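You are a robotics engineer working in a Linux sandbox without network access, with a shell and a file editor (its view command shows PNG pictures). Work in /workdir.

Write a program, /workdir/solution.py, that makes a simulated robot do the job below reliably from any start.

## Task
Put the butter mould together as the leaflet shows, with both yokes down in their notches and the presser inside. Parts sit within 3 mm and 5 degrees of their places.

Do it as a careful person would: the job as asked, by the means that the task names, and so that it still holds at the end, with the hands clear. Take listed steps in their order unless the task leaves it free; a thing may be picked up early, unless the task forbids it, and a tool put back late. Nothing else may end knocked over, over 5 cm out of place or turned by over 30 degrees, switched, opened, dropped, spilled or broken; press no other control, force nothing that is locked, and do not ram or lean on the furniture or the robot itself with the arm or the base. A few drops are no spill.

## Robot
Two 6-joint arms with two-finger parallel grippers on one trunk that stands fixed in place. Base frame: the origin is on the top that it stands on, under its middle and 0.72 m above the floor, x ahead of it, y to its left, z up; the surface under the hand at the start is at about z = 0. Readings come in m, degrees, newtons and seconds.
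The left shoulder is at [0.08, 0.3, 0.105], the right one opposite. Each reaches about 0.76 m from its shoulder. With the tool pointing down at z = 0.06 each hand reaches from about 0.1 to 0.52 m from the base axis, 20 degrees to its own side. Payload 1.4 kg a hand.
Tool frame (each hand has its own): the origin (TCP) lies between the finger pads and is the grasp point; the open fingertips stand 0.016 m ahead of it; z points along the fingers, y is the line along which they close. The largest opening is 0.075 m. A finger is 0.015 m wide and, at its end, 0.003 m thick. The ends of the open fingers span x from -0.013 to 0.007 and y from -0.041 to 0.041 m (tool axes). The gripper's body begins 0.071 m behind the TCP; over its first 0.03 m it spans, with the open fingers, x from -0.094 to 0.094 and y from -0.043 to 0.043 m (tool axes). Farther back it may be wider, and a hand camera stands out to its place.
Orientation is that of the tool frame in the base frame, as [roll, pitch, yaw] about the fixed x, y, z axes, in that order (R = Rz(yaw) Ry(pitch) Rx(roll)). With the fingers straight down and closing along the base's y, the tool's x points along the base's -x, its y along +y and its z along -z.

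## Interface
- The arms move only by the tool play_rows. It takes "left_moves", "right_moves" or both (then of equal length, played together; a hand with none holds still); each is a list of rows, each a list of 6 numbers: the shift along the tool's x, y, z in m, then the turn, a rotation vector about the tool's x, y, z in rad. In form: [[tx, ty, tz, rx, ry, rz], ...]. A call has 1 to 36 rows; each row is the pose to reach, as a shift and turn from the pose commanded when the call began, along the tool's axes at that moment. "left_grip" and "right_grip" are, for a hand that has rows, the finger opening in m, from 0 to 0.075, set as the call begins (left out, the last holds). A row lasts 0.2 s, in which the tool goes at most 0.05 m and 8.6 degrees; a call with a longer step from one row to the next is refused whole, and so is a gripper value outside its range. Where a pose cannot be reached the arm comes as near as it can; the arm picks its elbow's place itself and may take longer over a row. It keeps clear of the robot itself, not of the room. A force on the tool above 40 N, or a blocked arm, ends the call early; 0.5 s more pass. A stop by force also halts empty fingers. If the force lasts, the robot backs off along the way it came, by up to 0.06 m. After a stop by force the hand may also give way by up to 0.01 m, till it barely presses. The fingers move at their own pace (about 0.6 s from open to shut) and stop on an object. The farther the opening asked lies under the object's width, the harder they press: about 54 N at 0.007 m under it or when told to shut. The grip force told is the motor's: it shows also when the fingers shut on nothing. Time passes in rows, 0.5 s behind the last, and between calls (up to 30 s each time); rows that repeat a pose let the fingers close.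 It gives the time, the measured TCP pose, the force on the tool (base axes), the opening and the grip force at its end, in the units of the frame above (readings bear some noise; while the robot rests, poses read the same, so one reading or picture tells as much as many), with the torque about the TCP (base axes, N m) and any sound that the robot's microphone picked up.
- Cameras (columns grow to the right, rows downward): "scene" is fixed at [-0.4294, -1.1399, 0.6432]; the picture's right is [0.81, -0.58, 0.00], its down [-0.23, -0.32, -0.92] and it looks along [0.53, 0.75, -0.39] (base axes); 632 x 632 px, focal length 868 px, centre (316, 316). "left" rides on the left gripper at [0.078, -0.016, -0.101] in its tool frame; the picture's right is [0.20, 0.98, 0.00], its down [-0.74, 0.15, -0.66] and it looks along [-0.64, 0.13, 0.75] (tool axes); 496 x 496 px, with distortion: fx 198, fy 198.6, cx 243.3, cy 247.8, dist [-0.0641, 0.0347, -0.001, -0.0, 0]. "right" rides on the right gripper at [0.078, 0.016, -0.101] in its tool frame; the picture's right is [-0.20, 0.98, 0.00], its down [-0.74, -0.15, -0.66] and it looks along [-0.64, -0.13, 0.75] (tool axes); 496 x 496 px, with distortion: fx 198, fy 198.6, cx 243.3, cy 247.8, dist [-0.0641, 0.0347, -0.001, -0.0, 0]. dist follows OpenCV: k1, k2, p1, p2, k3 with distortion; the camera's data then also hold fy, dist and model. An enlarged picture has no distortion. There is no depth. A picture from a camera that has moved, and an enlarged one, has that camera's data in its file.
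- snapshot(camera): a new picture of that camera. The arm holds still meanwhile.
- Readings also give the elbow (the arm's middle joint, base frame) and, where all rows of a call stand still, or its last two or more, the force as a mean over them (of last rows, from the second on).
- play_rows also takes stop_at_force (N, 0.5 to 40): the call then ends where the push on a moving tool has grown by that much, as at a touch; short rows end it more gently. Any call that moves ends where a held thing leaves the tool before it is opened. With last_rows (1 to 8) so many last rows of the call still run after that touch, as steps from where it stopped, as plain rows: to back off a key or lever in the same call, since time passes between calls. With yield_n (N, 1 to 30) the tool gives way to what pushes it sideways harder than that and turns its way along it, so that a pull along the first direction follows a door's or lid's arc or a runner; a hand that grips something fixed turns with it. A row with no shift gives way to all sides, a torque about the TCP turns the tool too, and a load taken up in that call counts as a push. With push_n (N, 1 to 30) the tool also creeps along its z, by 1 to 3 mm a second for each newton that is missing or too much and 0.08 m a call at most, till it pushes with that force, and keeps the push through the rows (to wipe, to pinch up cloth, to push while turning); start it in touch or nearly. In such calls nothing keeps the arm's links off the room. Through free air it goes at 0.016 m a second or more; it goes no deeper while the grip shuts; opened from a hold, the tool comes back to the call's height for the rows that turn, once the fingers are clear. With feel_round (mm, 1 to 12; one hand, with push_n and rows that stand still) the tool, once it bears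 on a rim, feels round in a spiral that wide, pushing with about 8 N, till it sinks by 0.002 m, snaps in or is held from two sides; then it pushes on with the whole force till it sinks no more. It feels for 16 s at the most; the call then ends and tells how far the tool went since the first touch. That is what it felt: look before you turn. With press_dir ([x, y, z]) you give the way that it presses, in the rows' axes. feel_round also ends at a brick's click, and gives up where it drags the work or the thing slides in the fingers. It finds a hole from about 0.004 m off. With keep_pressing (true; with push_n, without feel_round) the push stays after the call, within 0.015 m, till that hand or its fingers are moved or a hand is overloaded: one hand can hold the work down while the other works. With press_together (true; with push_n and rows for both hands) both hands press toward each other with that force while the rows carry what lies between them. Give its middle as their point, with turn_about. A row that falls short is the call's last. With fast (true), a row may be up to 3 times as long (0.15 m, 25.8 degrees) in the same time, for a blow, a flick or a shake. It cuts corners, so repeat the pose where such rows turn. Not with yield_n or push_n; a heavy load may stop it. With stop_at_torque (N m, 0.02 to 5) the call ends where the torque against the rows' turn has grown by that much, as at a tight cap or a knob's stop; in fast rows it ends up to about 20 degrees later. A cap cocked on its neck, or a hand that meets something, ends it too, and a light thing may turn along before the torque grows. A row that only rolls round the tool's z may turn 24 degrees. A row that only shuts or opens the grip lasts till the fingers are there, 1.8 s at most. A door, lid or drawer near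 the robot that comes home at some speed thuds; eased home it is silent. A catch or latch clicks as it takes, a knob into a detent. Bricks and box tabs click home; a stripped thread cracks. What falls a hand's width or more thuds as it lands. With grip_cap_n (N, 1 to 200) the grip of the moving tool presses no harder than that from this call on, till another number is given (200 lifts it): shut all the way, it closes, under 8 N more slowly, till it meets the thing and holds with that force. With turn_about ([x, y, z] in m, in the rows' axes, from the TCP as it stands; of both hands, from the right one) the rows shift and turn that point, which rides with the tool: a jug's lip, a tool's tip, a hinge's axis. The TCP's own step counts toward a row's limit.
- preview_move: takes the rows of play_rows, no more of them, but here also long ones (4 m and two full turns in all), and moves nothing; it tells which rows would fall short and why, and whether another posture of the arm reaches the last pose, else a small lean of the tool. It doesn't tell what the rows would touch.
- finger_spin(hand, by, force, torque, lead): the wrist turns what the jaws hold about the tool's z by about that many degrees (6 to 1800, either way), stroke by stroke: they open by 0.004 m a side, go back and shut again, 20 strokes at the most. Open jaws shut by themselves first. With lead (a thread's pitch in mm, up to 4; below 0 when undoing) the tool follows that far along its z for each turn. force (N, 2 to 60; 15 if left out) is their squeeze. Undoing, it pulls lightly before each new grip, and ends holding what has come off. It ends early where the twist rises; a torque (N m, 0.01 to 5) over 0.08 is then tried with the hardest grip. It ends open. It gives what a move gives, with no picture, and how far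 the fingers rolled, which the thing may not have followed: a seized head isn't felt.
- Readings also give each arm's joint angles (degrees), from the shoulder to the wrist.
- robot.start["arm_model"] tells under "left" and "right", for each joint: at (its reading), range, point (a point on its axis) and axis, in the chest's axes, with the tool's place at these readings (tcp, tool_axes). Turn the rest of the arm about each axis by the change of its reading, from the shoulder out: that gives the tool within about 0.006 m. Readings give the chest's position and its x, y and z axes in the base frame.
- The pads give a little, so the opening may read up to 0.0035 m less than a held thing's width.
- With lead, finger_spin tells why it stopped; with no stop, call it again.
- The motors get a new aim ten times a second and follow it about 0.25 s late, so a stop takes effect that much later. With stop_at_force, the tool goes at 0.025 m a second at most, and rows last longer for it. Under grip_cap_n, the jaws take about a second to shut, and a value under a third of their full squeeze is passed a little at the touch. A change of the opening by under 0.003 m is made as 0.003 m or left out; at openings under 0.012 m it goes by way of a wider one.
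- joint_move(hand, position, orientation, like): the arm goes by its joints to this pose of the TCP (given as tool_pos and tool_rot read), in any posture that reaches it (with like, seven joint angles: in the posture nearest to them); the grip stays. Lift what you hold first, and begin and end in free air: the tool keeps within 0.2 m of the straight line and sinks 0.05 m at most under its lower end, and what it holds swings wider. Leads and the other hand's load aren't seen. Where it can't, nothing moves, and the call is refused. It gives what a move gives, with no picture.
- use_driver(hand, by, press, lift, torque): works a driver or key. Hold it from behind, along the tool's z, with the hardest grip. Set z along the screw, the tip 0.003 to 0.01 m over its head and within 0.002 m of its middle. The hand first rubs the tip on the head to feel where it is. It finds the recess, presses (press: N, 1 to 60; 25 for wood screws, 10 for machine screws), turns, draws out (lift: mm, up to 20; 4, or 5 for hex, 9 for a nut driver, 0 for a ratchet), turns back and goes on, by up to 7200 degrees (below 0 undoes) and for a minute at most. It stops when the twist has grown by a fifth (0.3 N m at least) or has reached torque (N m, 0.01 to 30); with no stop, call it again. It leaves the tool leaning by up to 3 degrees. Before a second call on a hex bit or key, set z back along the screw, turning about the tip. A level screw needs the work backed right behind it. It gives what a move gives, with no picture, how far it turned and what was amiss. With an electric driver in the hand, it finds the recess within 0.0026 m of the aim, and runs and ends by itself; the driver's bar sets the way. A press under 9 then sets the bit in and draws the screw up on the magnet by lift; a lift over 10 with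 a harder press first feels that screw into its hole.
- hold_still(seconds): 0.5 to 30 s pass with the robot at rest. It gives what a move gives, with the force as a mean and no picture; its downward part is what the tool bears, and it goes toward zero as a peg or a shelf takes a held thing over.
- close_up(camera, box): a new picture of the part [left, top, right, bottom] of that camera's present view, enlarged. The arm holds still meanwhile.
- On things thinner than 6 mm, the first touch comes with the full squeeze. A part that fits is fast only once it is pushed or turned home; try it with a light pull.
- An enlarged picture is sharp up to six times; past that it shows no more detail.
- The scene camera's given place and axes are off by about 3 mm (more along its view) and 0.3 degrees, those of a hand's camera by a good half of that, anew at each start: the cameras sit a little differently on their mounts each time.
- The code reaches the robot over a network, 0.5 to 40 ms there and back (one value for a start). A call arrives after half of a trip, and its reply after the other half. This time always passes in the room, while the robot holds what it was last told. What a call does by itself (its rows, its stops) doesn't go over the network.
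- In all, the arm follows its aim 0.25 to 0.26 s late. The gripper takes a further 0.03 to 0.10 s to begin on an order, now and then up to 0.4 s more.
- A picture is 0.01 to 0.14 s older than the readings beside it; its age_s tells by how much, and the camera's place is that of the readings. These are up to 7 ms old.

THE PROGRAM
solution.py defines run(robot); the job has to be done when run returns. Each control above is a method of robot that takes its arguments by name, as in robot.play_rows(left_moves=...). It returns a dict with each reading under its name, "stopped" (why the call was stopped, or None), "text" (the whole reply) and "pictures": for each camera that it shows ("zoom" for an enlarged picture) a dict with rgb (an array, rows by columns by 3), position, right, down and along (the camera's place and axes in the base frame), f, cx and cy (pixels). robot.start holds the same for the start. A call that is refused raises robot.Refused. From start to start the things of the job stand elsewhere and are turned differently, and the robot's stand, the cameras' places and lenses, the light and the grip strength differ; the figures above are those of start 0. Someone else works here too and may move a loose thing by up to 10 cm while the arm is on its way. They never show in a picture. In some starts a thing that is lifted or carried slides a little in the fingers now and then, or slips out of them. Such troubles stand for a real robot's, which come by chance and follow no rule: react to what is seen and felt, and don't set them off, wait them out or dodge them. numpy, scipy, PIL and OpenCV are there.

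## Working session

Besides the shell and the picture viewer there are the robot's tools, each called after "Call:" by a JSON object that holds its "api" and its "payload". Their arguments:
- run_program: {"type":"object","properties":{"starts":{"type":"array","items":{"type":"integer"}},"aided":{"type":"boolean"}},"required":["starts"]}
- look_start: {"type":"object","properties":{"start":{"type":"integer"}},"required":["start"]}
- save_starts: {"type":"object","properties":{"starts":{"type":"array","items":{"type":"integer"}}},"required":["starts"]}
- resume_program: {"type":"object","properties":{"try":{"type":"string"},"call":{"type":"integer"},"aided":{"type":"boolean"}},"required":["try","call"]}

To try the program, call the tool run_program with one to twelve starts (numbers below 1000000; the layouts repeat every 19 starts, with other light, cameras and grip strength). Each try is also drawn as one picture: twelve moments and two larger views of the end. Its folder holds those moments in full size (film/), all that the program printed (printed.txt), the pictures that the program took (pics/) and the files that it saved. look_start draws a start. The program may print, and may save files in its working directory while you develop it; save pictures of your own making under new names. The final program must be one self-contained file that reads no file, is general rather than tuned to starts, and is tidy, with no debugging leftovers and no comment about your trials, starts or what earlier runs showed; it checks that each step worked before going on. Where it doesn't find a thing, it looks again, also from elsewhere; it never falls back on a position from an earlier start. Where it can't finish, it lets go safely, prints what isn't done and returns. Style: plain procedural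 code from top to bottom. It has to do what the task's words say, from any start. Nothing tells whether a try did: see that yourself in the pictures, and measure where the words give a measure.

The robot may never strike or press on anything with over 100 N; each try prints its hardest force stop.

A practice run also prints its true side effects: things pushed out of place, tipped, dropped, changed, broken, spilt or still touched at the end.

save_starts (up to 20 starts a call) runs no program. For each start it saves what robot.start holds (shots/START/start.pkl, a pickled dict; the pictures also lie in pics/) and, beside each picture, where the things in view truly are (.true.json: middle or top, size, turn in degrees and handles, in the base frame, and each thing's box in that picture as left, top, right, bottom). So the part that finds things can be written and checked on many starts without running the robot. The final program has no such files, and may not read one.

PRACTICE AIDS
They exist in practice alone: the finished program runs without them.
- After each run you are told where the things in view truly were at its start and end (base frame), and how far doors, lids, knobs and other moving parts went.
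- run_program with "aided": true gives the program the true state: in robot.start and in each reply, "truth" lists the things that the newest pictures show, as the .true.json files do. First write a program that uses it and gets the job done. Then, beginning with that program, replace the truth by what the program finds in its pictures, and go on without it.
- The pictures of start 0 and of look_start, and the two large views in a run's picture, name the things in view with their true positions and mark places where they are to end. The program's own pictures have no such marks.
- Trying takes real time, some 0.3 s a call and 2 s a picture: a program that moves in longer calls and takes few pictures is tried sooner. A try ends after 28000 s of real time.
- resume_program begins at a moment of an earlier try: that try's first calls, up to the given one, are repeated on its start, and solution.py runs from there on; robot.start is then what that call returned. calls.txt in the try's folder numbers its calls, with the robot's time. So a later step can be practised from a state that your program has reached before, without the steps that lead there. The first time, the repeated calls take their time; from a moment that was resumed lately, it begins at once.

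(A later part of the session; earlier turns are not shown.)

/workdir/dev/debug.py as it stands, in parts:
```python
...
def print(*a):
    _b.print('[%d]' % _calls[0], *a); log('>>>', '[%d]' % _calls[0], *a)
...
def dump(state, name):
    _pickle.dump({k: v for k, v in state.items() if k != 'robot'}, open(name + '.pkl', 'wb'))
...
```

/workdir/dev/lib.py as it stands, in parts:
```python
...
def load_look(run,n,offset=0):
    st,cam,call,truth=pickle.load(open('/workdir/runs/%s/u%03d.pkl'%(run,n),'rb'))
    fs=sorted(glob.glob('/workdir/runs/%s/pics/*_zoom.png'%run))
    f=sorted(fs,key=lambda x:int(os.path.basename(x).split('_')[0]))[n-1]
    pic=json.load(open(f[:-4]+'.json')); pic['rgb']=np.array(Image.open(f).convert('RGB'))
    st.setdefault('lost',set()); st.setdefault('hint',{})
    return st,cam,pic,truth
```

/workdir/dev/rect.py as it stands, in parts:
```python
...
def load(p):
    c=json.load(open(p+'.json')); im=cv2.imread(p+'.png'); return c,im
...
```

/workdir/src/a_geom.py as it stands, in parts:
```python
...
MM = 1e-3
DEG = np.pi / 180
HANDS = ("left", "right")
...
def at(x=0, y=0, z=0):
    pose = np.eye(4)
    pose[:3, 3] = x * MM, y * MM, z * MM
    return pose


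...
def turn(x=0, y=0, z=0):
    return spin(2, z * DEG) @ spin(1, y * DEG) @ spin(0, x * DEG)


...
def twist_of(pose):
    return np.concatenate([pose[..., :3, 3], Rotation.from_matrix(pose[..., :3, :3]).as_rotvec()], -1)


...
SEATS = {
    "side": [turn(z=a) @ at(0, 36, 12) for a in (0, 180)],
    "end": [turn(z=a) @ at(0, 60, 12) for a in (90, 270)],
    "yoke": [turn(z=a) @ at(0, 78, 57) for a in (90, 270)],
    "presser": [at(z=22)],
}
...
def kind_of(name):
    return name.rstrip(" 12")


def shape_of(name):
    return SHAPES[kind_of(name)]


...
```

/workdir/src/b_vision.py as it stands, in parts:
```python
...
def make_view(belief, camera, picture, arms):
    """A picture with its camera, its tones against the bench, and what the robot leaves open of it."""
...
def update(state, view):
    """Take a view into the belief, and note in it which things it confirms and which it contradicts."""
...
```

```bash
cd /workdir; sed -n 465,730p src/b_vision.py; cat src/c_motion.py
```

```text
def outline_pairs(group, rest, face, margin):
    """Points just inside and just outside the faces of a resting group that look this way, and their tones."""
    inner, outer, tones = [], [], []
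    for member, pose in group.items():
        shape, pose = shape_of(member), rest @ pose
        points, outward = moved(pose, shape["points"]), shape["outward"] @ pose[:3, :3].T
        rim = outward @ face > 0.5
        rim &= points @ face > (points[rim] @ face).max() - 3 * MM
        for along in shape["along"].T:
            index = np.flatnonzero(rim & (along > 0))
            index = index[np.linspace(0, len(index) - 1, min(len(index), 14)).astype(int)]
            flat = (outward[index] - face) * margin
            inner += list(points[index] - flat)
            outer += list(points[index] + flat)
            tones += [shape["tone"][::2]] * len(index)
    return np.array(inner), np.array(outer), np.array(tones)


def explained(belief, view, but=()):
    """The pixels that known things cover."""
    mask = np.zeros(view["open"].shape, np.uint8)
    for name, pose in in_camera(belief, view)[0].items():
        if name not in but:
            for box in shape_of(name)["boxes"]:
                paint(mask, view, moved(pose, corners(box)))
    return mask > 0


def likely_poses(belief, view, group, rest):
    """The poses on the bench at which the view best shows the outline of a resting group of things."""
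    world = from_world(belief, view)
    free = view["open"] & ~explained(belief, view, group)
    layers = np.dstack([cv2.GaussianBlur(view["tones"], (0, 0), 0.8), free]).astype(np.float32)
    if "leaflet" in group:
        inner, outer, tones = outline_pairs(group, rest, rest[:3, 2], 9 * MM)
        spots, yaws = corners([np.arange(0.36, 0.7, 0.01), np.arange(-0.7, 0.7, 0.01), [0]]), np.arange(-36, 37, 3)
    else:
        inner, outer, tones = outline_pairs(group, rest, np.eye(3)[2], 3.5 * MM)
        spots, yaws = corners([np.arange(0.04, 0.66, 0.005), np.arange(-0.8, 0.8, 0.005), [0]]), np.arange(-88, 89, 4)
        middle = lookup(layers, project(view, moved(world, spots + [0, 0, inner[:, 2].min()])))
        spots = spots[(middle[:, 1] > 0.25) & (middle[:, 2] > 0)][:30000]
    if len(spots) == 0:
        return []
    origins = moved(world, spots).astype(np.float32)[:, None]
    score = np.zeros((len(yaws), len(spots)))
    for i, yaw in enumerate(yaws):
        axes = (world @ turn(z=yaw))[:3, :3].T
        a, b = (cv2.remap(layers, project(view, origins + points @ axes).astype(np.float32), None, cv2.INTER_NEAREST)
                for points in (inner, outer))
        suits = (np.abs(a[..., 0] - tones[:, 0]) < 0.55) & (np.abs(a[..., 1] - tones[:, 1]) < 0.35) & (a[..., 2] > 0)
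        score[i] = (suits * ((a - b)[..., :2].max(2) / 0.2).clip(0, 1)).mean(1)
    poses = []
    while len(poses) < 4 and score.max() > 0.3:
        i, j = np.unravel_index(score.argmax(), score.shape)
        poses.append(at(*spots[j] / MM) @ turn(z=yaws[i]) @ rest)
        score[np.ix_(np.abs((yaws - yaws[i] + 90) % 180 - 90) < 20, norm(spots - spots[j], axis=1) < 0.018)] = 0
    return poses


def tone_share(belief, view, name, box):
    """The share of what should show of a thing, within a box in its frame, that has about its tone in the view."""
    poses, up = in_camera(belief, view)
    rays = moved(poses[name], np.random.default_rng(0).uniform(*box.T, size=(400, 3)))
    reach, tone = cast(poses, up, rays)
    mine = np.isfinite(reach) & (cast({name: poses[name]}, up, rays)[0] <= reach)
    mine &= lookup(view["open"], project(view, rays))
    error = np.abs(lookup(view["tones"], project(view, rays[mine])) - tone[mine])
    return (error < [0.6, 0.35]).all(1).sum() / max(mine.sum(), 40)


def fringe_share(belief, view, names):
    """The share of the pixels right around these things that show wood which is not accounted for."""
    near, known = (cv2.dilate(explained(belief, view, but).astype(np.uint8), np.ones((size, size))) > 0
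                   for but, size in ((set(THINGS) - set(names), 13), ((), 5)))
    return (near & ~known & view["open"] & (view["tones"][..., 1] > 0.35)).sum() / max((near & ~known).sum(), 1)


def search_upright(state, view, name):
    """Seek an upright thing all over a view, and take it into the belief if it is there."""
    best, best_share = None, 0.55 if name == "leaflet" else 0.68
    rest = LEAFLET_LEAN if name == "leaflet" else levelled(state["belief"]["pose"].get(name, np.eye(4)), 0)
    group = {**group_of(state["belief"], name), **IN_RACK.get(name, {})}
    for pose in likely_poses(state["belief"], view, group, at(*-rest[:3, 3] / MM) @ rest):
        trial = copy.deepcopy(state["belief"])
        for member, local in group.items():
            if trial["on"].get(member) != "base":
                put(trial, member, pose @ local, lying_spread(pose @ local, 10, 3))
        trial, seen = match(trial, view, list(group), state["rng"])
        count, share = tally(seen, group)
        expected = sum(len(shape_of(member)["points"]) for member in group)
        if (share > best_share and count > 0.2 * expected and fringe_share(trial, view, group) < 0.2
                and tone_share(trial, view, name, shape_of(name)["bounds"]) > 0.65):
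            best, best_share = trial, share
    if best:
        state["belief"] = best
    return best is not None


def forget(belief, name):
    for member in [*group_of(belief, name), *IN_RACK.get(name, {})]:
        belief["pose"].pop(member, None)
        belief["on"].pop(member, None)


def relief_cells(points):
    return (points[..., :2] + [0, 0.85]) / (2 * MM)


def relief(belief):
    """A map of how high the known things stand over the bench."""
    heights = np.zeros((850, 330), np.float32)
    for name, pose in standing(belief).items():
        for box in shape_of(name)["boxes"] if name != "leaflet" else ():
            points = moved(pose, corners(box))
            outline = cv2.convexHull(relief_cells(points).round().astype(np.int32))
            heights = np.maximum(heights, cv2.fillConvexPoly(heights * 0, outline, points[:, 2].max()))
    return cv2.erode(heights, np.ones((3, 3)))


def rested(shape, poses, heights):
    """Poses raised or lowered to touch what is under them. They may sink as deep as the slot of a rack."""
    points = moved(poses, shape["faces"][0, :200])
    sunk = (lookup(heights, relief_cells(points)) - points[..., 2]).max(1)
    poses[:, 2, 3] += np.maximum(np.clip(0, sunk - 11 * MM, sunk + MM), -moved(poses, shape["skin"])[..., 2].min(1))
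    return poses


def misfit(tones, expected):
    """How far tones are from the expected ones, less what a sheen explains: that makes wood brighter and paler."""
    error = tones - expected
    sheen = (error @ np.float32([0.2, -0.8])).clip(0, 0.18)
    return ((error[..., 0] - sheen) / 0.35) ** 2 + ((error[..., 1] + sheen) / 0.17) ** 2


def add_backdrop(belief, view):
    """Note for each pixel of a view how badly the known things explain it, and at what depth and spot they put it."""
    view["world"] = from_world(belief, view)
    camera = inv(view["world"])
    rays = pixel_rays(view, np.indices(view["open"].shape)[::-1].reshape(2, -1).T)
    depth, expected = cast(*in_camera(belief, view), rays)
    tones = view["tones"].reshape(-1, 2)
    bench = np.isinf(depth)
    expected[bench, 0] = tones[bench, 0]
    depth[bench] = -camera[2, 3] / (rays[bench] @ camera[2, :3]).clip(None, -0.01)
    spots = moved(camera, rays * depth[:, None])
    shown = view["open"].ravel() & (expected[:, 1] != SHAPES["leaflet"]["tone"][2]) & within(WORKSPACE, spots)
    # Between the sides the wood lies in shadow, and between the ends too it tells nothing.
    if belief["on"].get("side 1") == belief["on"].get("side 2") == "base":
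        hollow = within(HOLLOW, moved(inv(belief["pose"]["base"]), spots))
        expected[hollow] = np.c_[np.minimum(expected, tones)[hollow, 0], expected[hollow, 1] + 0.15]
        if belief["on"].get("end 1") == belief["on"].get("end 2") == "base":
            shown &= ~hollow
    layers = np.c_[tones, misfit(tones, expected).clip(0, 4), depth * shown]
    view["spots"] = spots.reshape(*view["open"].shape, 3)
    view["backdrop"] = np.float32(layers.reshape(*view["open"].shape, 4))


def cover(shape, poses, view, count=400):
    """How much better a part at each of these poses explains a view than its backdrop does."""
    top, upright, red = shape["tone"]
    points, normals = shape["faces"][:, :count]
    bright = upright + (top - upright) * (poses[:, 2, :3] @ normals.T).clip(0)
    poses = np.float32(view["world"] @ poses)
    points, normals = moved(poses, points), normals @ poses[:, :3, :3].swapaxes(1, 2)
    facing = (-(normals * points).sum(2) / norm(points, axis=2)).clip(0)
    seen = cv2.remap(view["backdrop"], np.float32(project(view, points)), None, cv2.INTER_NEAREST)
    gain = seen[..., 2] - misfit(seen[..., :2], np.dstack([bright, np.full_like(bright, red)])).clip(0, 6)
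    return (gain * facing * (points[..., 2] < seen[..., 3] + 5 * MM)).mean(1)


def tumbled_poses(shape, view, heights, near, rng):
    """The poses near a spot, lying or leaning anyhow, in which a part best covers what a view leaves unexplained."""
    top, upright, red = shape["tone"]
    _, _, unexplained, depth = view["backdrop"].transpose(2, 0, 1)
    likely = (unexplained - misfit(view["tones"], [(top + upright) / 2, red]) > 1.5) & (depth > 0)
    likely &= norm((view["spots"] - near)[..., :2], axis=2) < 0.3
    spots = view["spots"][cv2.erode(likely.astype(np.uint8), np.ones((3, 3))) > 0]
    if len(spots) < 60:
        return []
    count, children = 6000, 30
    askew = pose_of(np.c_[np.zeros((count, 3)), rng.normal(size=(count, 3)) * 14 * DEG])
    askew[:, :3, :3] @= rng.choice(Rotation.create_group("O").as_matrix(), count)
    poses = spin(2, rng.uniform(0, 2 * np.pi, count)) @ askew
    poses[:, :2, 3] = rng.choice(spots, count)[:, :2] + rng.normal(size=(count, 2)) * 12 * MM
    poses = rested(shape, poses @ inv(shape["middle"]), heights)
    poses = poses[np.argsort(-cover(shape, poses, view, 120))[:40]]
    for scatter in (14, 12, 10, 8, 6, 5, 4, 3, 2, 2):
        size = len(poses) * children, 6
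        steps = rng.normal(size=size) * (rng.random(size) < 0.6) * scatter * ([MM] * 3 + [DEG] * 3)
        steps[::children] = 0
        poses = np.repeat(poses, children, 0) @ shape["middle"] @ pose_of(steps) @ inv(shape["middle"])
        score = cover(shape, rested(shape, poses, heights), view)
        best = score.reshape(-1, children).argmax(1) + np.arange(0, len(poses), children)
        best = best[np.argsort(-score[best])[:len(best) * 7 // 8]]
        poses = poses[best]
    return list(poses[score[best] > 0.25][:5])


def surfaced(belief, name):
    """The belief with a part that it puts into the bench brought up, along the line on which it is least sure."""
    pose = belief["pose"][name]
    sunk = max(-bottom_of(name, pose), 0)
    slope = np.r_[pose[2, :3], np.cross(shape_of(name)["middle"][:3, 3], pose[2, :3])]
    gain = belief["cov"][:, SLOT[name]] @ slope
    return corrected(belief, gain * sunk / (gain[SLOT[name]] @ slope))


def matched_at(belief, view, name, pose, rng):
    """The belief with a part matched to a view from about this pose, the edges in view and the share of them found."""
    middle = shape_of(name)["middle"]
    for _ in range(2):
        trial = copy.deepcopy(belief)
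        put(trial, name, pose, spread(7, 7, 7, 7, 7, 7, middle))
        trial, seen = match(trial, view, [name], rng)
        trial = surfaced(trial, name)
        pose = trial["pose"][name]
    resting = squared(name, pose)
    if norm(twist_of(inv(resting @ middle) @ pose @ middle) / ([8 * MM] * 3 + [9 * DEG] * 3)) < 1:
        square = copy.deepcopy(belief)
        put(square, name, resting, lying_spread(resting, 8, 4))
        square, again = match(square, view, [name], rng)
        if again[name][1] > seen[name][1] - 0.06:
            return square, *again[name]
    return trial, *seen[name]


def search_tumbled(state, view, name):
    """Seek a part, however it lies, and take it into the belief if it is there.

    Where something only resembles it, that is noted as the place to look at next.
    """
    shape, rng = shape_of(name), state["rng"]
    belief = copy.deepcopy(state["belief"])
    forget(belief, name)
    add_backdrop(belief, view)
    poses = tumbled_poses(shape, view, relief(belief), state["near"][name], rng)
    best, best_worth = None, 0.17
    for pose in poses + [alike for pose in poses for alike in look_alikes(name, pose)]:
        trial, count, share = matched_at(belief, view, name, pose, rng)
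        shown, covered = count / len(shape["points"]), cover(shape, trial["pose"][name][None], view)[0]
        worth = shown * (share - 0.65) + 0.2 * covered
        if share > 0.8 and shown > 0.25 and covered > 0.3 and worth > best_worth:
            best, best_worth = trial, worth
    if best is None:
        if poses:
            state["hint"][name] = (poses[0] @ shape["middle"])[:3, 3]
        return False
    state["belief"] = best
    return True


# ------------------------------------------------------------------ motion
# An arm's "q" is what its joints read and its "aim" what they are told. A
# joint only moves once its aim leads it by its friction's worth.

FRICTION = np.array([0.38, 1.4, 0.85, 0.62, 0.75, 0.6]) * DEG
STIFFNESS = np.array([80, 80, 80, 10, 10, 10])


def tool_reading(reply, hand):
    return at(*np.divide(reply[hand + "_tool_pos"], MM)) @ turn(*reply[hand + "_tool_rot"])


def take_readings(arm, reply):
    arm["q"] = joints_for(arm, tool_reading(reply, arm["hand"]))
    arm["width"] = reply[arm["hand"] + "_grip_width"]


def new_arm(start, hand):
    foot = np.array(start["arm_model"][hand]["point"][0]) * [1, 1, 0] + start["chest position"]
    arm = {"hand": hand, "foot": at(*foot / MM), "load": None,
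           "lag": {1: FRICTION.copy(), -1: FRICTION.copy()},
           "mount": inv(tool_reading(start, hand)) @ camera_pose(start["pictures"][hand])}
    take_readings(arm, start)
    arm["pictured"] = arm["q"]
    return arm


def anchor(state, arm):
    """Aim the arm at the pose that it has, so that its aim is known."""
    arm["aim"] = arm["q"].clip(JOINT_LOW, JOINT_HIGH)
    tool = tool_at(arm, arm["aim"])
    angles = Rotation.from_matrix(tool[:3, :3]).as_euler("xyz", degrees=True)
    take_readings(arm, state["robot"].joint_move(hand=arm["hand"], position=tool[:3, 3].tolist(),
                                                 orientation=angles.tolist()))


def stepped(arm, path, pace):
    """A path of joint angles after its first, in steps no longer than this share of a row's limit."""
    steps = []
    for a, b in zip(path[:-1], path[1:]):
        tools = tool_at(arm, np.linspace(a, b, 9))
        twists = 8 * twist_of(inv(tools[:-1]) @ tools[1:])
        rows = max(norm(twists[:, :3], axis=1).max() / 0.047, norm(twists[:, 3:], axis=1).max() / (8 * DEG))
        steps += list(np.linspace(a, b, int(rows / pace) + 2)[1:])
    return np.array(steps)


def is_holding(arm):
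    """Whether the fingers stand as far apart as what they took is thick."""
    return abs(arm["width"] + MM - arm["thickness"]) < 4 * MM


def held_pose(state, arm):
    """Where the part in the hand is, in the robot's frame."""
    return true_tool(state["belief"], arm, arm["q"]) @ state["belief"]["pose"][arm["load"]]


def play(state, arm, aims, opening=None):
    """Send the aim through these joint angles, a row each."""
    hand = arm["hand"]
    aims = stepped(arm, [arm["aim"], *np.clip(aims, JOINT_LOW, JOINT_HIGH)], 1)
    grip = {} if opening is None else {hand + "_grip": float(opening)}
    for first in range(0, len(aims), 36):
        part = aims[first:first + 36]
        rows = twist_of(inv(tool_at(arm, arm["aim"])) @ tool_at(arm, part))
        reply = state["robot"].play_rows(**{hand + "_moves": rows.tolist()}, **grip)
        arm["aim"] = part[-1]
        take_readings(arm, reply)
        if reply["stopped"] or "short" in reply["text"]:
            anchor(state, arm)
        name = arm["load"]
        if name and not is_holding(arm):
            state["near"][name] = held_pose(state, arm)[:3, 3]
            forget(state["belief"], name)
            state["lost"].add(name)
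            arm["load"] = None
            raise Setback(f"{name} has left the fingers")
        if reply["stopped"]:
            raise Setback(f"the {hand} arm was stopped: {reply['stopped']}")


def leading(arm, path):
    """The aims that take the joints along a path in spite of their friction."""
    way = (np.diff([arm["q"], *path], axis=0) / (0.04 * DEG)).clip(-1, 1)
    return path + way * np.where(way > 0, arm["lag"][1], arm["lag"][-1])


def glide(state, arm, path, pace, opening=None):
    """Move through free air along a path of joint angles, and learn how far the joints trail their aim."""
    path = stepped(arm, [arm["q"], *path], pace)
    aims = leading(arm, path)
    play(state, arm, [*aims, aims[-1]], opening)
    stretch = path[-1] - path[max(len(path) - 4, 0)]
    for way, lag in arm["lag"].items():
        moving = (way * stretch > 1.2 * DEG) & (way * (aims[-1] - path[-1]) > 0)
        lag += 0.3 * moving * ((way * (arm["aim"] - arm["q"])).clip(0, 2.2 * FRICTION) - lag)


def settle(state, arm, tool, point, tolerance):
    """Bring the tool to a pose by small moves of the joints that are worth it.

    The tolerance holds for a frame that is fixed to the tool. Gives the error that is left there, in tolerances.
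    """
    tolerance = np.array(tolerance) * ([MM] * 3 + [DEG] * 3)
    for moves_left in range(4, -1, -1):
        error = twist_of(inv(true_tool(state["belief"], arm, arm["q"]) @ point) @ tool @ point) / tolerance
        if np.abs(error).max() < 1 or not moves_left:
            break
        slope = jacobian(arm, arm["q"], point) / tolerance[:, None]
        scatter = (norm(slope, axis=0) * 0.22 * FRICTION) ** 2
        room = JOINT_LOW - arm["q"], JOINT_HIGH - arm["q"]
        options = []
        for moving in itertools.product((0, 1), repeat=6):
            change = (np.linalg.lstsq(slope * moving, error, rcond=None)[0] * moving).clip(*room)
            options.append((norm(slope @ change - error) ** 2 + scatter @ moving, tuple(change)))
        change = np.array(min(options)[1])
        if not change.any():
            break
        aim = leading(arm, [arm["q"] + change])[0]
        play(state, arm, [*np.linspace(arm["aim"], aim, 4)[1:], aim])
    return np.abs(error).max()


def set_fingers(state, arm, opening):
    play(state, arm, [arm["aim"]] * 4, opening)


def relax(state, arm):
    """Take the strain off what the hand holds or touches."""
    play(state, arm, np.linspace(arm["aim"], arm["q"], 4)[1:])


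def pressing(arm, q, point):
    """How far the joints have to be led for each newton that a point fixed to the tool presses down."""
    return -(tool_at(arm, q) @ point)[2, :3] @ jacobian(arm, q, point)[:3] / STIFFNESS


def frame_around(state, camera, spot):
    """The part of a camera's picture that shows the surroundings of a spot, or else all of it."""
    lens, arm = state["lenses"][camera], state["arms"].get(camera)
    size = np.array(lens["rgb"].shape[1::-1])
    if spot is not None:
        pose = true_tool(state["belief"], arm, arm["q"]) @ arm["mount"] if arm else camera_pose(lens)
        x, y, depth = moved(inv(pose), spot[None])[0]
        half = min(0.16 * lens["f"] / max(depth, 0.01), size.min() / 2)
        middle = (np.array([x, y]) * lens["f"] / max(depth, 0.01) + [lens["cx"], lens["cy"]]).clip(half, size - half)
        return [int(v) for v in (*middle - half, *middle + half)]
    return [0, 0, int(size[0]), int(size[1])]


def look(state, camera, spot=None):
    """Take a picture into the belief, allowing for what may have changed since the last one."""
    belief = state["belief"]
    picture = state["robot"].close_up(camera=camera, box=frame_around(state, camera, spot))["pictures"]["zoom"]
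    for hand, arm in state["arms"].items():
        kept = np.exp(-0.05 - norm(arm["q"] - arm["pictured"]) / (60 * DEG))
        belief["slack"][hand] *= kept
        fade(belief, (hand, "slack"), kept, SLACK)
        arm["pictured"] = arm["q"]
    for name, pose in belief["pose"].items():
        if belief["on"][name] in HANDS:
            widen(belief, name, held_spread(name, pose, 0.2))
        elif name in seated(state, "side"):
            widen(belief, name, spread(0, 0, 0, 0.3, 0, 0))
        elif belief["on"][name] is None and name not in FIXED:
            widen(belief, name, lying_spread(pose, 0.3, 0.2))
    view = make_view(belief, camera, picture, state["arms"])
    update(state, view)
    # In the mould the presser's plate lies in shadow, so its knob has to show that it is there.
    if seated(state, "presser") and tone_share(state["belief"], view, "presser", KNOB) > 0.75:
        view["confirms"].add("presser")
    loose = [name for name in THINGS if state["belief"]["on"].get(name) is None]
    state["lost"] = (state["lost"] | view["denies"] & set(loose) - set(FIXED)) - view["confirms"]
    for name, pose in standing(state["belief"]).items():
        if name not in state["lost"]:
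            state["near"][name] = (pose @ shape_of(name)["middle"])[:3, 3]
    for name in loose:
        search = search_tumbled if state["surveyed"] and name != "base" else search_upright
        if name in state["lost"] and camera in state["trusted"] and search(state, view, name):
            state["lost"].remove(name)
            state["near"][name] = (state["belief"]["pose"][name] @ shape_of(name)["middle"])[:3, 3]
    return view
```

```bash
cd /workdir; cat dev/lib.py | head -70; cat dev/lg.sh; cat dev/overlay.py; cat runs/036_start2001/pics/225_zoom.json | head -c 700; echo; cat runs/033_start1007/printed.txt; ls runs/034_start1007 | tr '\n' ' ' | head -c 600; grep -n "def look_alikes" -A16 src/a_geom.py; grep -n '"yoke"' src/a_geom.py
```

```text
import glob,pickle,json,sys,os,time
src=''.join(open(f).read() for f in sorted(glob.glob('/workdir/src/*.py')))
exec(compile(src,'src','exec'))
np.set_printoptions(precision=2,suppress=True,linewidth=200)
def overlay(belief,view,rgb,scale=2,names=None):
    im=cv2.resize(np.ascontiguousarray(rgb[:,:,::-1]),None,fx=scale,fy=scale,interpolation=cv2.INTER_CUBIC)
    m=cv2.resize(view['open'].astype('u1'),None,fx=scale,fy=scale); cv2.drawContours(im,cv2.findContours(m,cv2.RETR_LIST,cv2.CHAIN_APPROX_NONE)[0],-1,(255,80,0),1)
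    e=visible_edges(belief,view,names or list(in_camera(belief,view)[0]))
    if len(e['name']):
        px,nr,_=linearise(belief,view,e); off,cl=nearest_ridges(view,e,px,nr,2)
        for u,o,c in zip(px,off,cl): cv2.circle(im,tuple(np.round(((u+.5)*scale-.5)*4).astype(int)),4,(0,255,0) if abs(o)<1 and c>.5 else (0,0,255),-1,cv2.LINE_AA,2)
    return im
def truth_poses(truth):
    B={}; n={}
    for t in truth:
        c=t['centre']; nm=t['name']; a=t['yaw']
        for key,k,z,da in(('base','base',0,0),('side','side',8,0),(' end','end',8,90),('yoke','yoke',0,90),('press','presser',0,0),('leaf','leaflet',0,0)):
            if key in nm: B.setdefault(k,[]).append(at(c[0]*1e3,c[1]*1e3,z)@turn(z=a+da))
    return B
from PIL import Image
def load_look(run,n,offset=0):
    st,cam,call,truth=pickle.load(open('/workdir/runs/%s/u%03d.pkl'%(run,n),'rb'))
    fs=sorted(glob.glob('/workdir/runs/%s/pics/*_zoom.png'%run))
    f=sorted(fs,key=lambda x:int(os.path.basename(x).split('_')[0]))[n-1]
    pic=json.load(open(f[:-4]+'.json')); pic['rgb']=np.array(Image.open(f).convert('RGB'))
    st.setdefault('lost',set()); st.setdefault('hint',{})
    return st,cam,pic,truth
#!/bin/sh
# lg.sh run : condensed log
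grep -v " led \| hover " /workdir/runs/$1/log.txt | sed 's/ F .*//; s/ERR *$//' | awk '/^  look/ && !/ERR|LOST|SHIFT/ {next} {print}' | cut -c1-${2:-140}
def overlay(belief,view,rgb,scale=2,names=None):
    im=cv2.resize(np.ascontiguousarray(rgb[:,:,::-1]),None,fx=scale,fy=scale,interpolation=cv2.INTER_CUBIC)
    m=cv2.resize(view['open'].astype('u1'),None,fx=scale,fy=scale); cv2.drawContours(im,cv2.findContours(m,cv2.RETR_LIST,cv2.CHAIN_APPROX_NONE)[0],-1,(255,80,0),1)
    e=visible_edges(belief,view,names or list(in_camera(belief,view)[0]))
    if len(e['name']):
        px,nr,_=linearise(belief,view,e); off,cl=nearest_ridges(view,e,px,nr,2)
        for u,o,c in zip(px,off,cl): cv2.circle(im,tuple(np.round(((u+.5)*scale-.5)*4).astype(int)),4,(0,255,0) if abs(o)<1 and c>.5 else (0,0,255),-1,cv2.LINE_AA,2)
    return im
{"position": [0.2796, -0.1524, 0.1627], "right": [0.7333, 0.6465, 0.2106], "down": [0.018, -0.328, 0.9445], "along": [0.6797, -0.6888, -0.2521], "f": 195.4, "cx": 243.8, "cy": 246.9, "age_s": 0.036}
Setback: side 1 is not seen where it should be
Setback: side 1 did not go home
Setback: side 1 is not seen where it should be
Setback: side 1 is not seen where it should be
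Setback: side 1 is not seen where it should be
The mould is put together.
calls.txt film film.png fit029.pkl fit083.pkl fit111.pkl fit143.pkl fit174.pkl fit227.pkl fit241.pkl fit259.pkl fit286.pkl log.txt pics printed.txt solution.py st002.pkl st027.pkl st048.pkl st059.pkl st071.pkl st081.pkl st100.pkl st109.pkl st132.pkl st141.pkl st162.pkl st172.pkl st189.pkl st199.pkl st211.pkl st225.pkl st239.pkl st257.pkl st274.pkl st284.pkl st302.pkl u001.pkl u002.pkl u003.pkl u004.pkl u005.pkl u006.pkl u007.pkl u008.pkl u009.pkl u010.pkl u011.pkl u012.pkl u013.pkl u014.pkl u015.pkl u016.pkl u017.pkl u018.pkl u019.pkl u020.pkl u021.pkl u022.pkl u023.pkl u024.pkl u025.pkl u026.282:def look_alikes(name, pose):
283-    middle = shape_of(name)["middle"]
284-    return [pose @ middle @ rotation @ inv(middle) for rotation in ALIKE[kind_of(name)]]
285-
286-
287-# One finger in the tool's frame, from its inner face outward.
288-FINGER = np.array([[x, y, z] for x, thick, z in [(7, 4, 17), (-9, 4, 17), (20, 17, -55), (22, 17, -72),
289-                                                 (-44, 12, -42), (-70, 17, -68)]
290-                   for y in (0, thick)]) * MM
291-
292-# The arm as balls (x, y, z, radius) in the frames that arm_frames() gives.
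293-FINGER_BALLS = np.array([[x, radius, z, radius] for z, back, front, radius in
294-                         [(14, -7, 5, 2), (4, -13, 6, 2.6), (-6, -18, 7, 3.3), (-18, -25, 9, 4.2),
295-                          (-30, -32, 10, 5), (-44, -40, 12, 6), (-58, -53, 14, 7)]
296-                         for x in np.linspace(back, front, int((front - back) / 14) + 2)]) * MM
297-LINK_BALLS = [np.array(balls) * MM for balls in (
298-    [[0, 0, z, 45] for z in (120, 155, 190, 225, 264)],
217:    "yoke": make_shape((-0.28, -0.75, 0.62), [block(109, 14, 38)], [block(85, 14, 22)]),
240:    "yoke": [turn(z=a) @ at(0, 78, 57) for a in (90, 270)],
244:SAME = {"side": [turn()], "end": [turn(), turn(z=180)], "yoke": [turn(), turn(z=180)],
247:ALIKE = {"side": [turn(z=180), turn(x=180), turn(y=180)], "end": [turn(y=90)], "yoke": [turn(x=180)], "presser": []}
272:LYING = {"side": [FLAT], "end": [FLAT + ON_END], "yoke": [ON_END, [*FLAT, turn(x=180)]], "presser": [ON_KNOB]}
```

```bash
cd /workdir; grep -h "not seen where" runs/0[23]*/printed.txt | sed 's/^\[[0-9]*\] //' | sort | uniq -c; grep -c "not seen where" runs/0[23]*/printed.txt | grep -v ":0" | tr '\n' ' '; python - <<'E'
from PIL import Image, ImageDraw
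import glob,re
print(open('runs/033_start1007/calls.txt').read().count('\n'))
fs=sorted(glob.glob('runs/033_start1007/pics/*_zoom.png'))
print([f.split('/')[-1][:3] for f in fs][:70])
E
```

```text
      2 Setback: end 1 is not seen where it should be
      1 Setback: end 2 is not seen where it should be
      4 Setback: presser is not seen where it should be
      6 Setback: side 1 is not seen where it should be
      2 Setback: yoke 1 is not seen where it should be
     11 Setback: yoke 2 is not seen where it should be
runs/020_start30/printed.txt:2 runs/026_start38/printed.txt:4 runs/026_start40/printed.txt:1 runs/027_start45/printed.txt:1 runs/030_start62/printed.txt:1 runs/030_start66/printed.txt:3 runs/030_start67/printed.txt:1 runs/033_start1003/printed.txt:1 runs/033_start1007/printed.txt:4 runs/036_start2001/printed.txt:7 runs/036_start2009/printed.txt:1 369
['006', '009', '011', '014', '018', '020', '023', '026', '029', '035', '041', '043', '044', '051', '052', '058', '059', '063', '067', '074', '080', '088', '089', '093', '096', '102', '107', '110', '111', '115', '118', '119', '124', '125', '136', '137', '142', '143', '145', '146', '148', '149', '154', '155', '157', '158', '163', '164', '169', '177', '178', '182', '186', '189', '193', '198', '200', '201', '205', '206', '211', '212', '214', '216', '223', '228', '229', '233', '234', '237']
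```

```bash
cd /workdir; cat > dev/sheet.py <<'E'
import sys
from PIL import Image, ImageDraw
run=sys.argv[1]; cols=int(sys.argv[2]); W=int(sys.argv[3]); ids=sys.argv[4:]
im=Image.new('RGB',(W*cols,W*((len(ids)+cols-1)//cols)))
for k,i in enumerate(ids):
    f=f'/workdir/runs/{run}/{i}.jpg' if i[0]=='v' else f'/workdir/runs/{run}/pics/{int(i):03d}_zoom.png'
    a=Image.open(f).convert('RGB').resize((W,W))
    ImageDraw.Draw(a).text((4,4),str(i),fill=(255,255,0))
    im.paste(a,(k%cols*W,k//cols*W))
im.save('/tmp/sheet.png')
E
python dev/sheet.py 033_start1007 5 300 29 35 41 43 44 51 52 58 59 63 67 74 80 88 89 93 96 102 107 110
```

```text
(no output)
```

View /tmp/sheet.png

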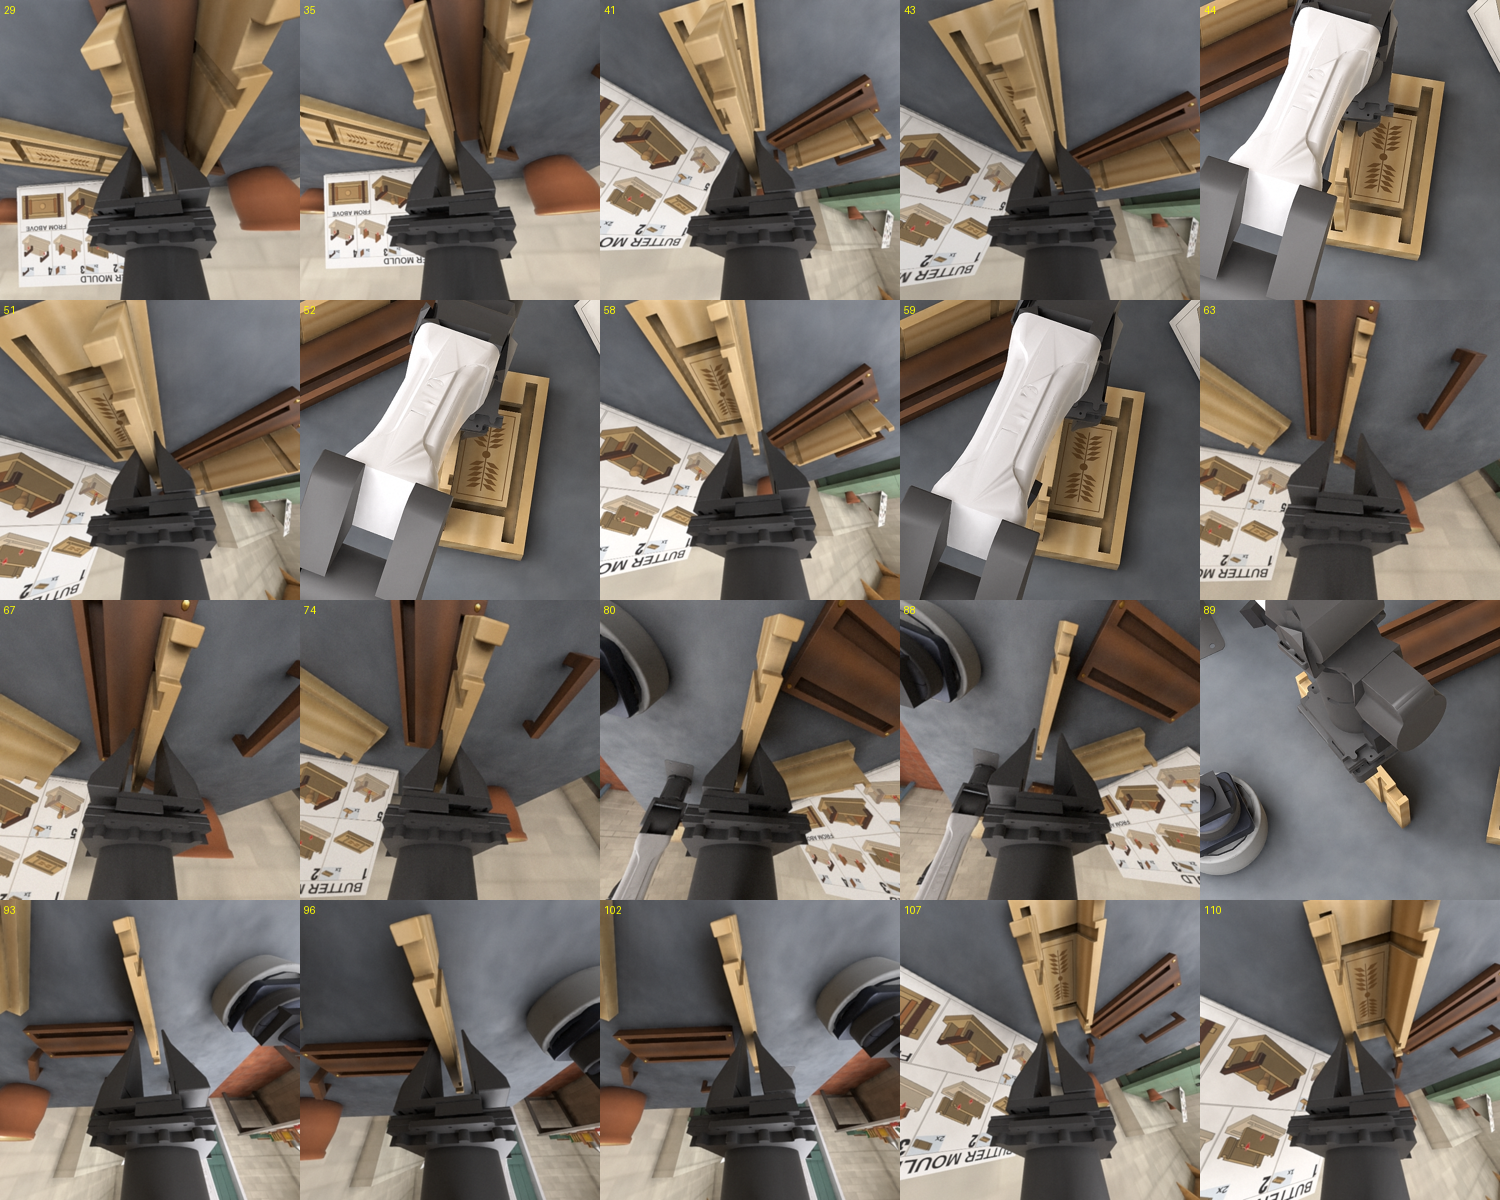

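```bash
cd /workdir; python dev/sheet.py 033_start1007 5 300 110 111 115 118 124 136 137 142 145 148 154 157 163 169 177
```

```text
(no output)
```

View /tmp/sheet.png

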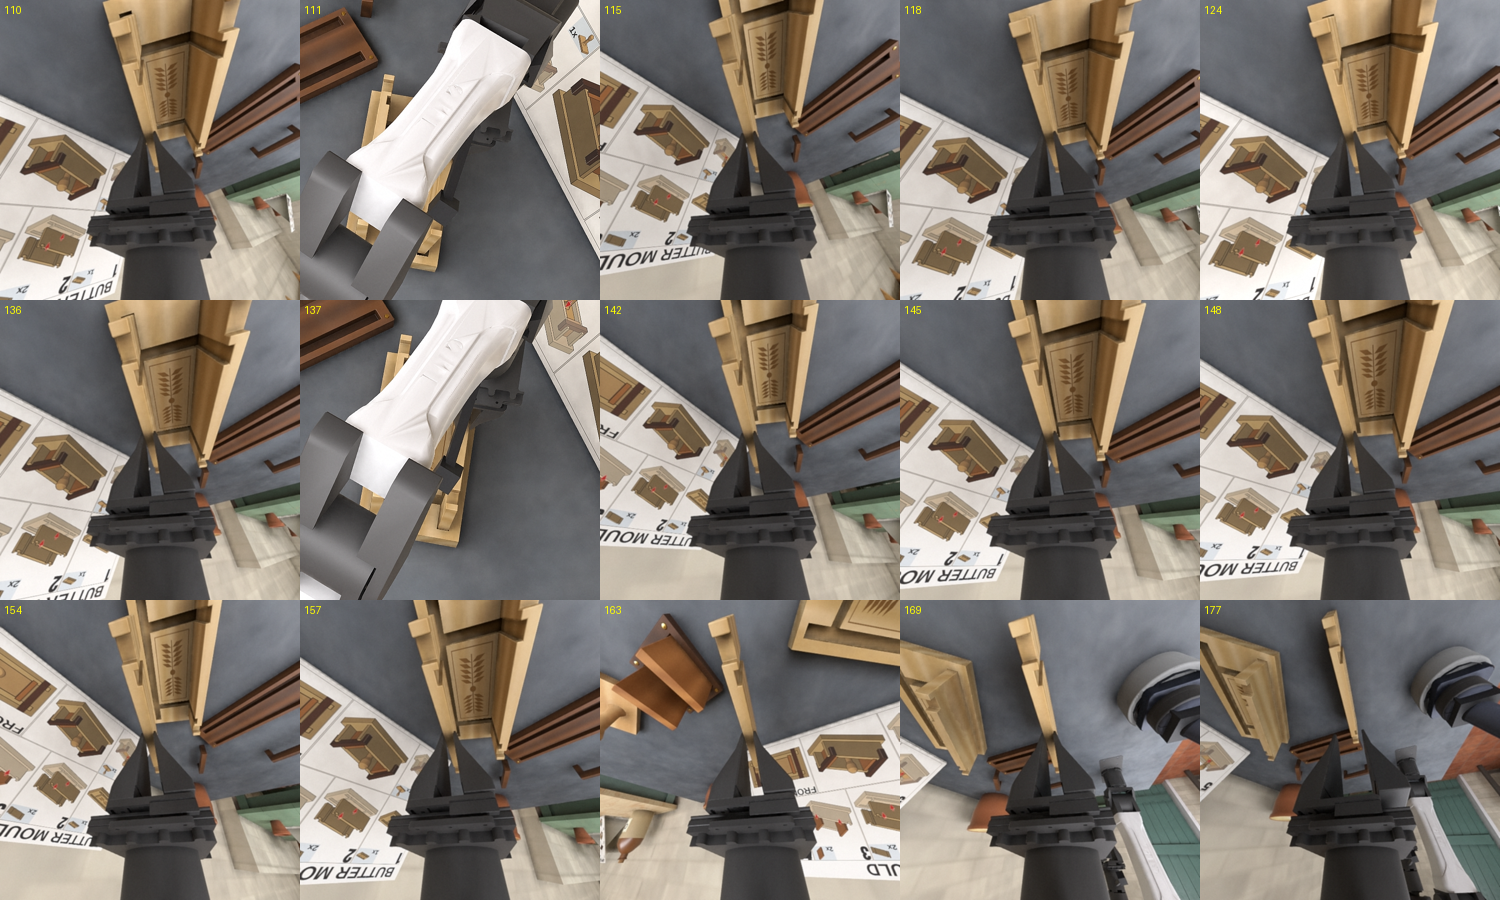

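```bash
cd /workdir; nproc; cat dev/ed.py; ls -d runs/*/ | while read d; do [ -f $d/u050.pkl ] && echo -n "$(basename $d) "; done; echo; cat > dev/t_turn.py <<'E'
import os,sys
os.environ['OMP_NUM_THREADS']='1'; os.environ['OPENBLAS_NUM_THREADS']='1'
exec(open('/workdir/dev/lib.py').read())
cv2.setNumThreads(1)
from multiprocessing import Pool
def cases():
    out=[]
    for run in sorted(os.path.basename(d) for d in glob.glob('/workdir/runs/03[24]_*')):
        for f in sorted(glob.glob(f'/workdir/runs/{run}/u*.pkl')):
            st,cam,call,truth=pickle.load(open(f,'rb'))
            if cam in HANDS and st['arms'][cam]['load']: out.append((run,int(f[-7:-4])))
    return out
def one(a):
    k,(run,n)=a; rng=np.random.default_rng(k)
    st,cam,pic,truth=load_look(run,n); name=st['arms'][cam]['load']
    s0=copy.deepcopy(st); v=make_view(s0['belief'],cam,pic,s0['arms']); t=time.time(); update(s0,v); t0=time.time()-t
    if name not in v['confirms']: return (kind_of(name),'base-unseen',0,0,t0,run,n)
    true=s0['belief']['pose'][name]
    turned=rng.uniform(-35,35); slid=rng.choice([0,0,rng.uniform(0,25)])
    st['belief']['pose'][name]=at(rng.normal()*1.5,0,10)@turn(y=turned)@at(z=-10)@true@at(z=slid)
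    v=make_view(st['belief'],cam,pic,st['arms']); t=time.time(); update(st,v); t=time.time()-t
    m=shape_of(name)['middle']; e=twist_of(inv(true@m)@st['belief']['pose'][name]@m)
    good=norm(e[:3])<3*MM and norm(e[3:])<2.5*DEG
    return (kind_of(name),('ok' if good else 'WRONG') if name in v['confirms'] else 'unseen',turned,slid,t,run,n,norm(e[:3])*1e3,norm(e[3:])/DEG,v['seen'][name],s0 and 0)
if __name__=='__main__':
    C=cases(); C=C[::int(sys.argv[1])]
    R=Pool(os.cpu_count()).map(one,list(enumerate(C)),1)
    pickle.dump(R,open('/tmp/turn.pkl','wb'))
    import collections
    for kind in SEATS:
        for lo,hi in((0,12),(12,24),(24,36)):
            print(kind,lo,hi,dict(collections.Counter(r[1] for r in R if r[0]==kind and lo<=abs(r[2])<hi)))
    print('time',np.mean([r[4] for r in R]),np.max([r[4] for r in R]))
E
time python dev/t_turn.py 1
```

```text
2
import glob
def sub(a,b):
    fs=[f for f in glob.glob('/workdir/src/*.py') if a in open(f).read()]
    assert len(fs)==1,(len(fs),a[:80]); s=open(fs[0]).read(); assert s.count(a)==1,(s.count(a),a[:80]); open(fs[0],'w').write(s.replace(a,b))
def redef(name,new):
    import re
    fs=[f for f in glob.glob('/workdir/src/*.py') if ('\ndef %s('%name) in open(f).read()]; assert len(fs)==1,name
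    s=open(fs[0]).read(); i=s.index('\ndef %s('%name)+1; m=re.search(r'\n\n\n(?=\S)',s[i:]); j=i+m.start()+1 if m else len(s)
    if not new.strip(): j+=2
    open(fs[0],'w').write(s[:i]+(new.strip('\n')+'\n' if new.strip() else '')+s[j:])
011_start2 011_start4 012_start2 014_start2 015_start2 016_start2 017_start2 017_start3 017_start5 017_start6 018_start10 018_start11 018_start6 018_start7 018_start8 018_start9 019_start12 019_start13 019_start14 019_start15 019_start16 019_start17 019_start18 019_start19 019_start20 020_start21 020_start22 020_start23 020_start24 020_start26 020_start27 020_start28 020_start29 020_start30 020_start31 020_start32 026_start33 026_start34 026_start35 026_start36 026_start37 026_start38 026_start39 026_start40 026_start41 026_start42 026_start43 026_start44 027_start45 027_start46 027_start47 027_start49 027_start50 028_start40 028_start42 028_start51 028_start52 028_start53 028_start54 028_start55 028_start56 028_start57 028_start58 028_start59 028_start60 030_start61 030_start62 030_start63 030_start64 030_start65 030_start66 030_start67 030_start68 031_start69 031_start70 031_start71 031_start72 031_start73 031_start74 031_start76 032_start77 032_start78 032_start79 032_start80 032_start81 032_start82 032_start83 032_start84 032_start85 032_start86 032_start87 032_start88 034_start1001 034_start1004 034_start1007 035_start1001 035_start1004 035_start1007 035_start52 
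side 0 12 {'ok': 41, 'unseen': 9, 'WRONG': 5}
side 12 24 {'WRONG': 8, 'unseen': 32, 'ok': 1}
side 24 36 {'WRONG': 2, 'unseen': 44}
end 0 12 {'base-unseen': 32, 'WRONG': 14, 'ok': 18, 'unseen': 6}
end 12 24 {'unseen': 30, 'WRONG': 18}
end 24 36 {'WRONG': 3, 'unseen': 35}
yoke 0 12 {'WRONG': 20, 'ok': 28, 'unseen': 1}
yoke 12 24 {'WRONG': 31, 'unseen': 23, 'ok': 3}
yoke 24 36 {'WRONG': 3, 'unseen': 38}
presser 0 12 {'base-unseen': 5, 'ok': 17, 'WRONG': 1, 'unseen': 2}
presser 12 24 {'WRONG': 4, 'ok': 7, 'unseen': 4}
presser 24 36 {'unseen': 13}
time 1.5120442631732987 3.4867911338806152
real	8m32.471s
user	16m40.967s
sys	0m12.169s
```

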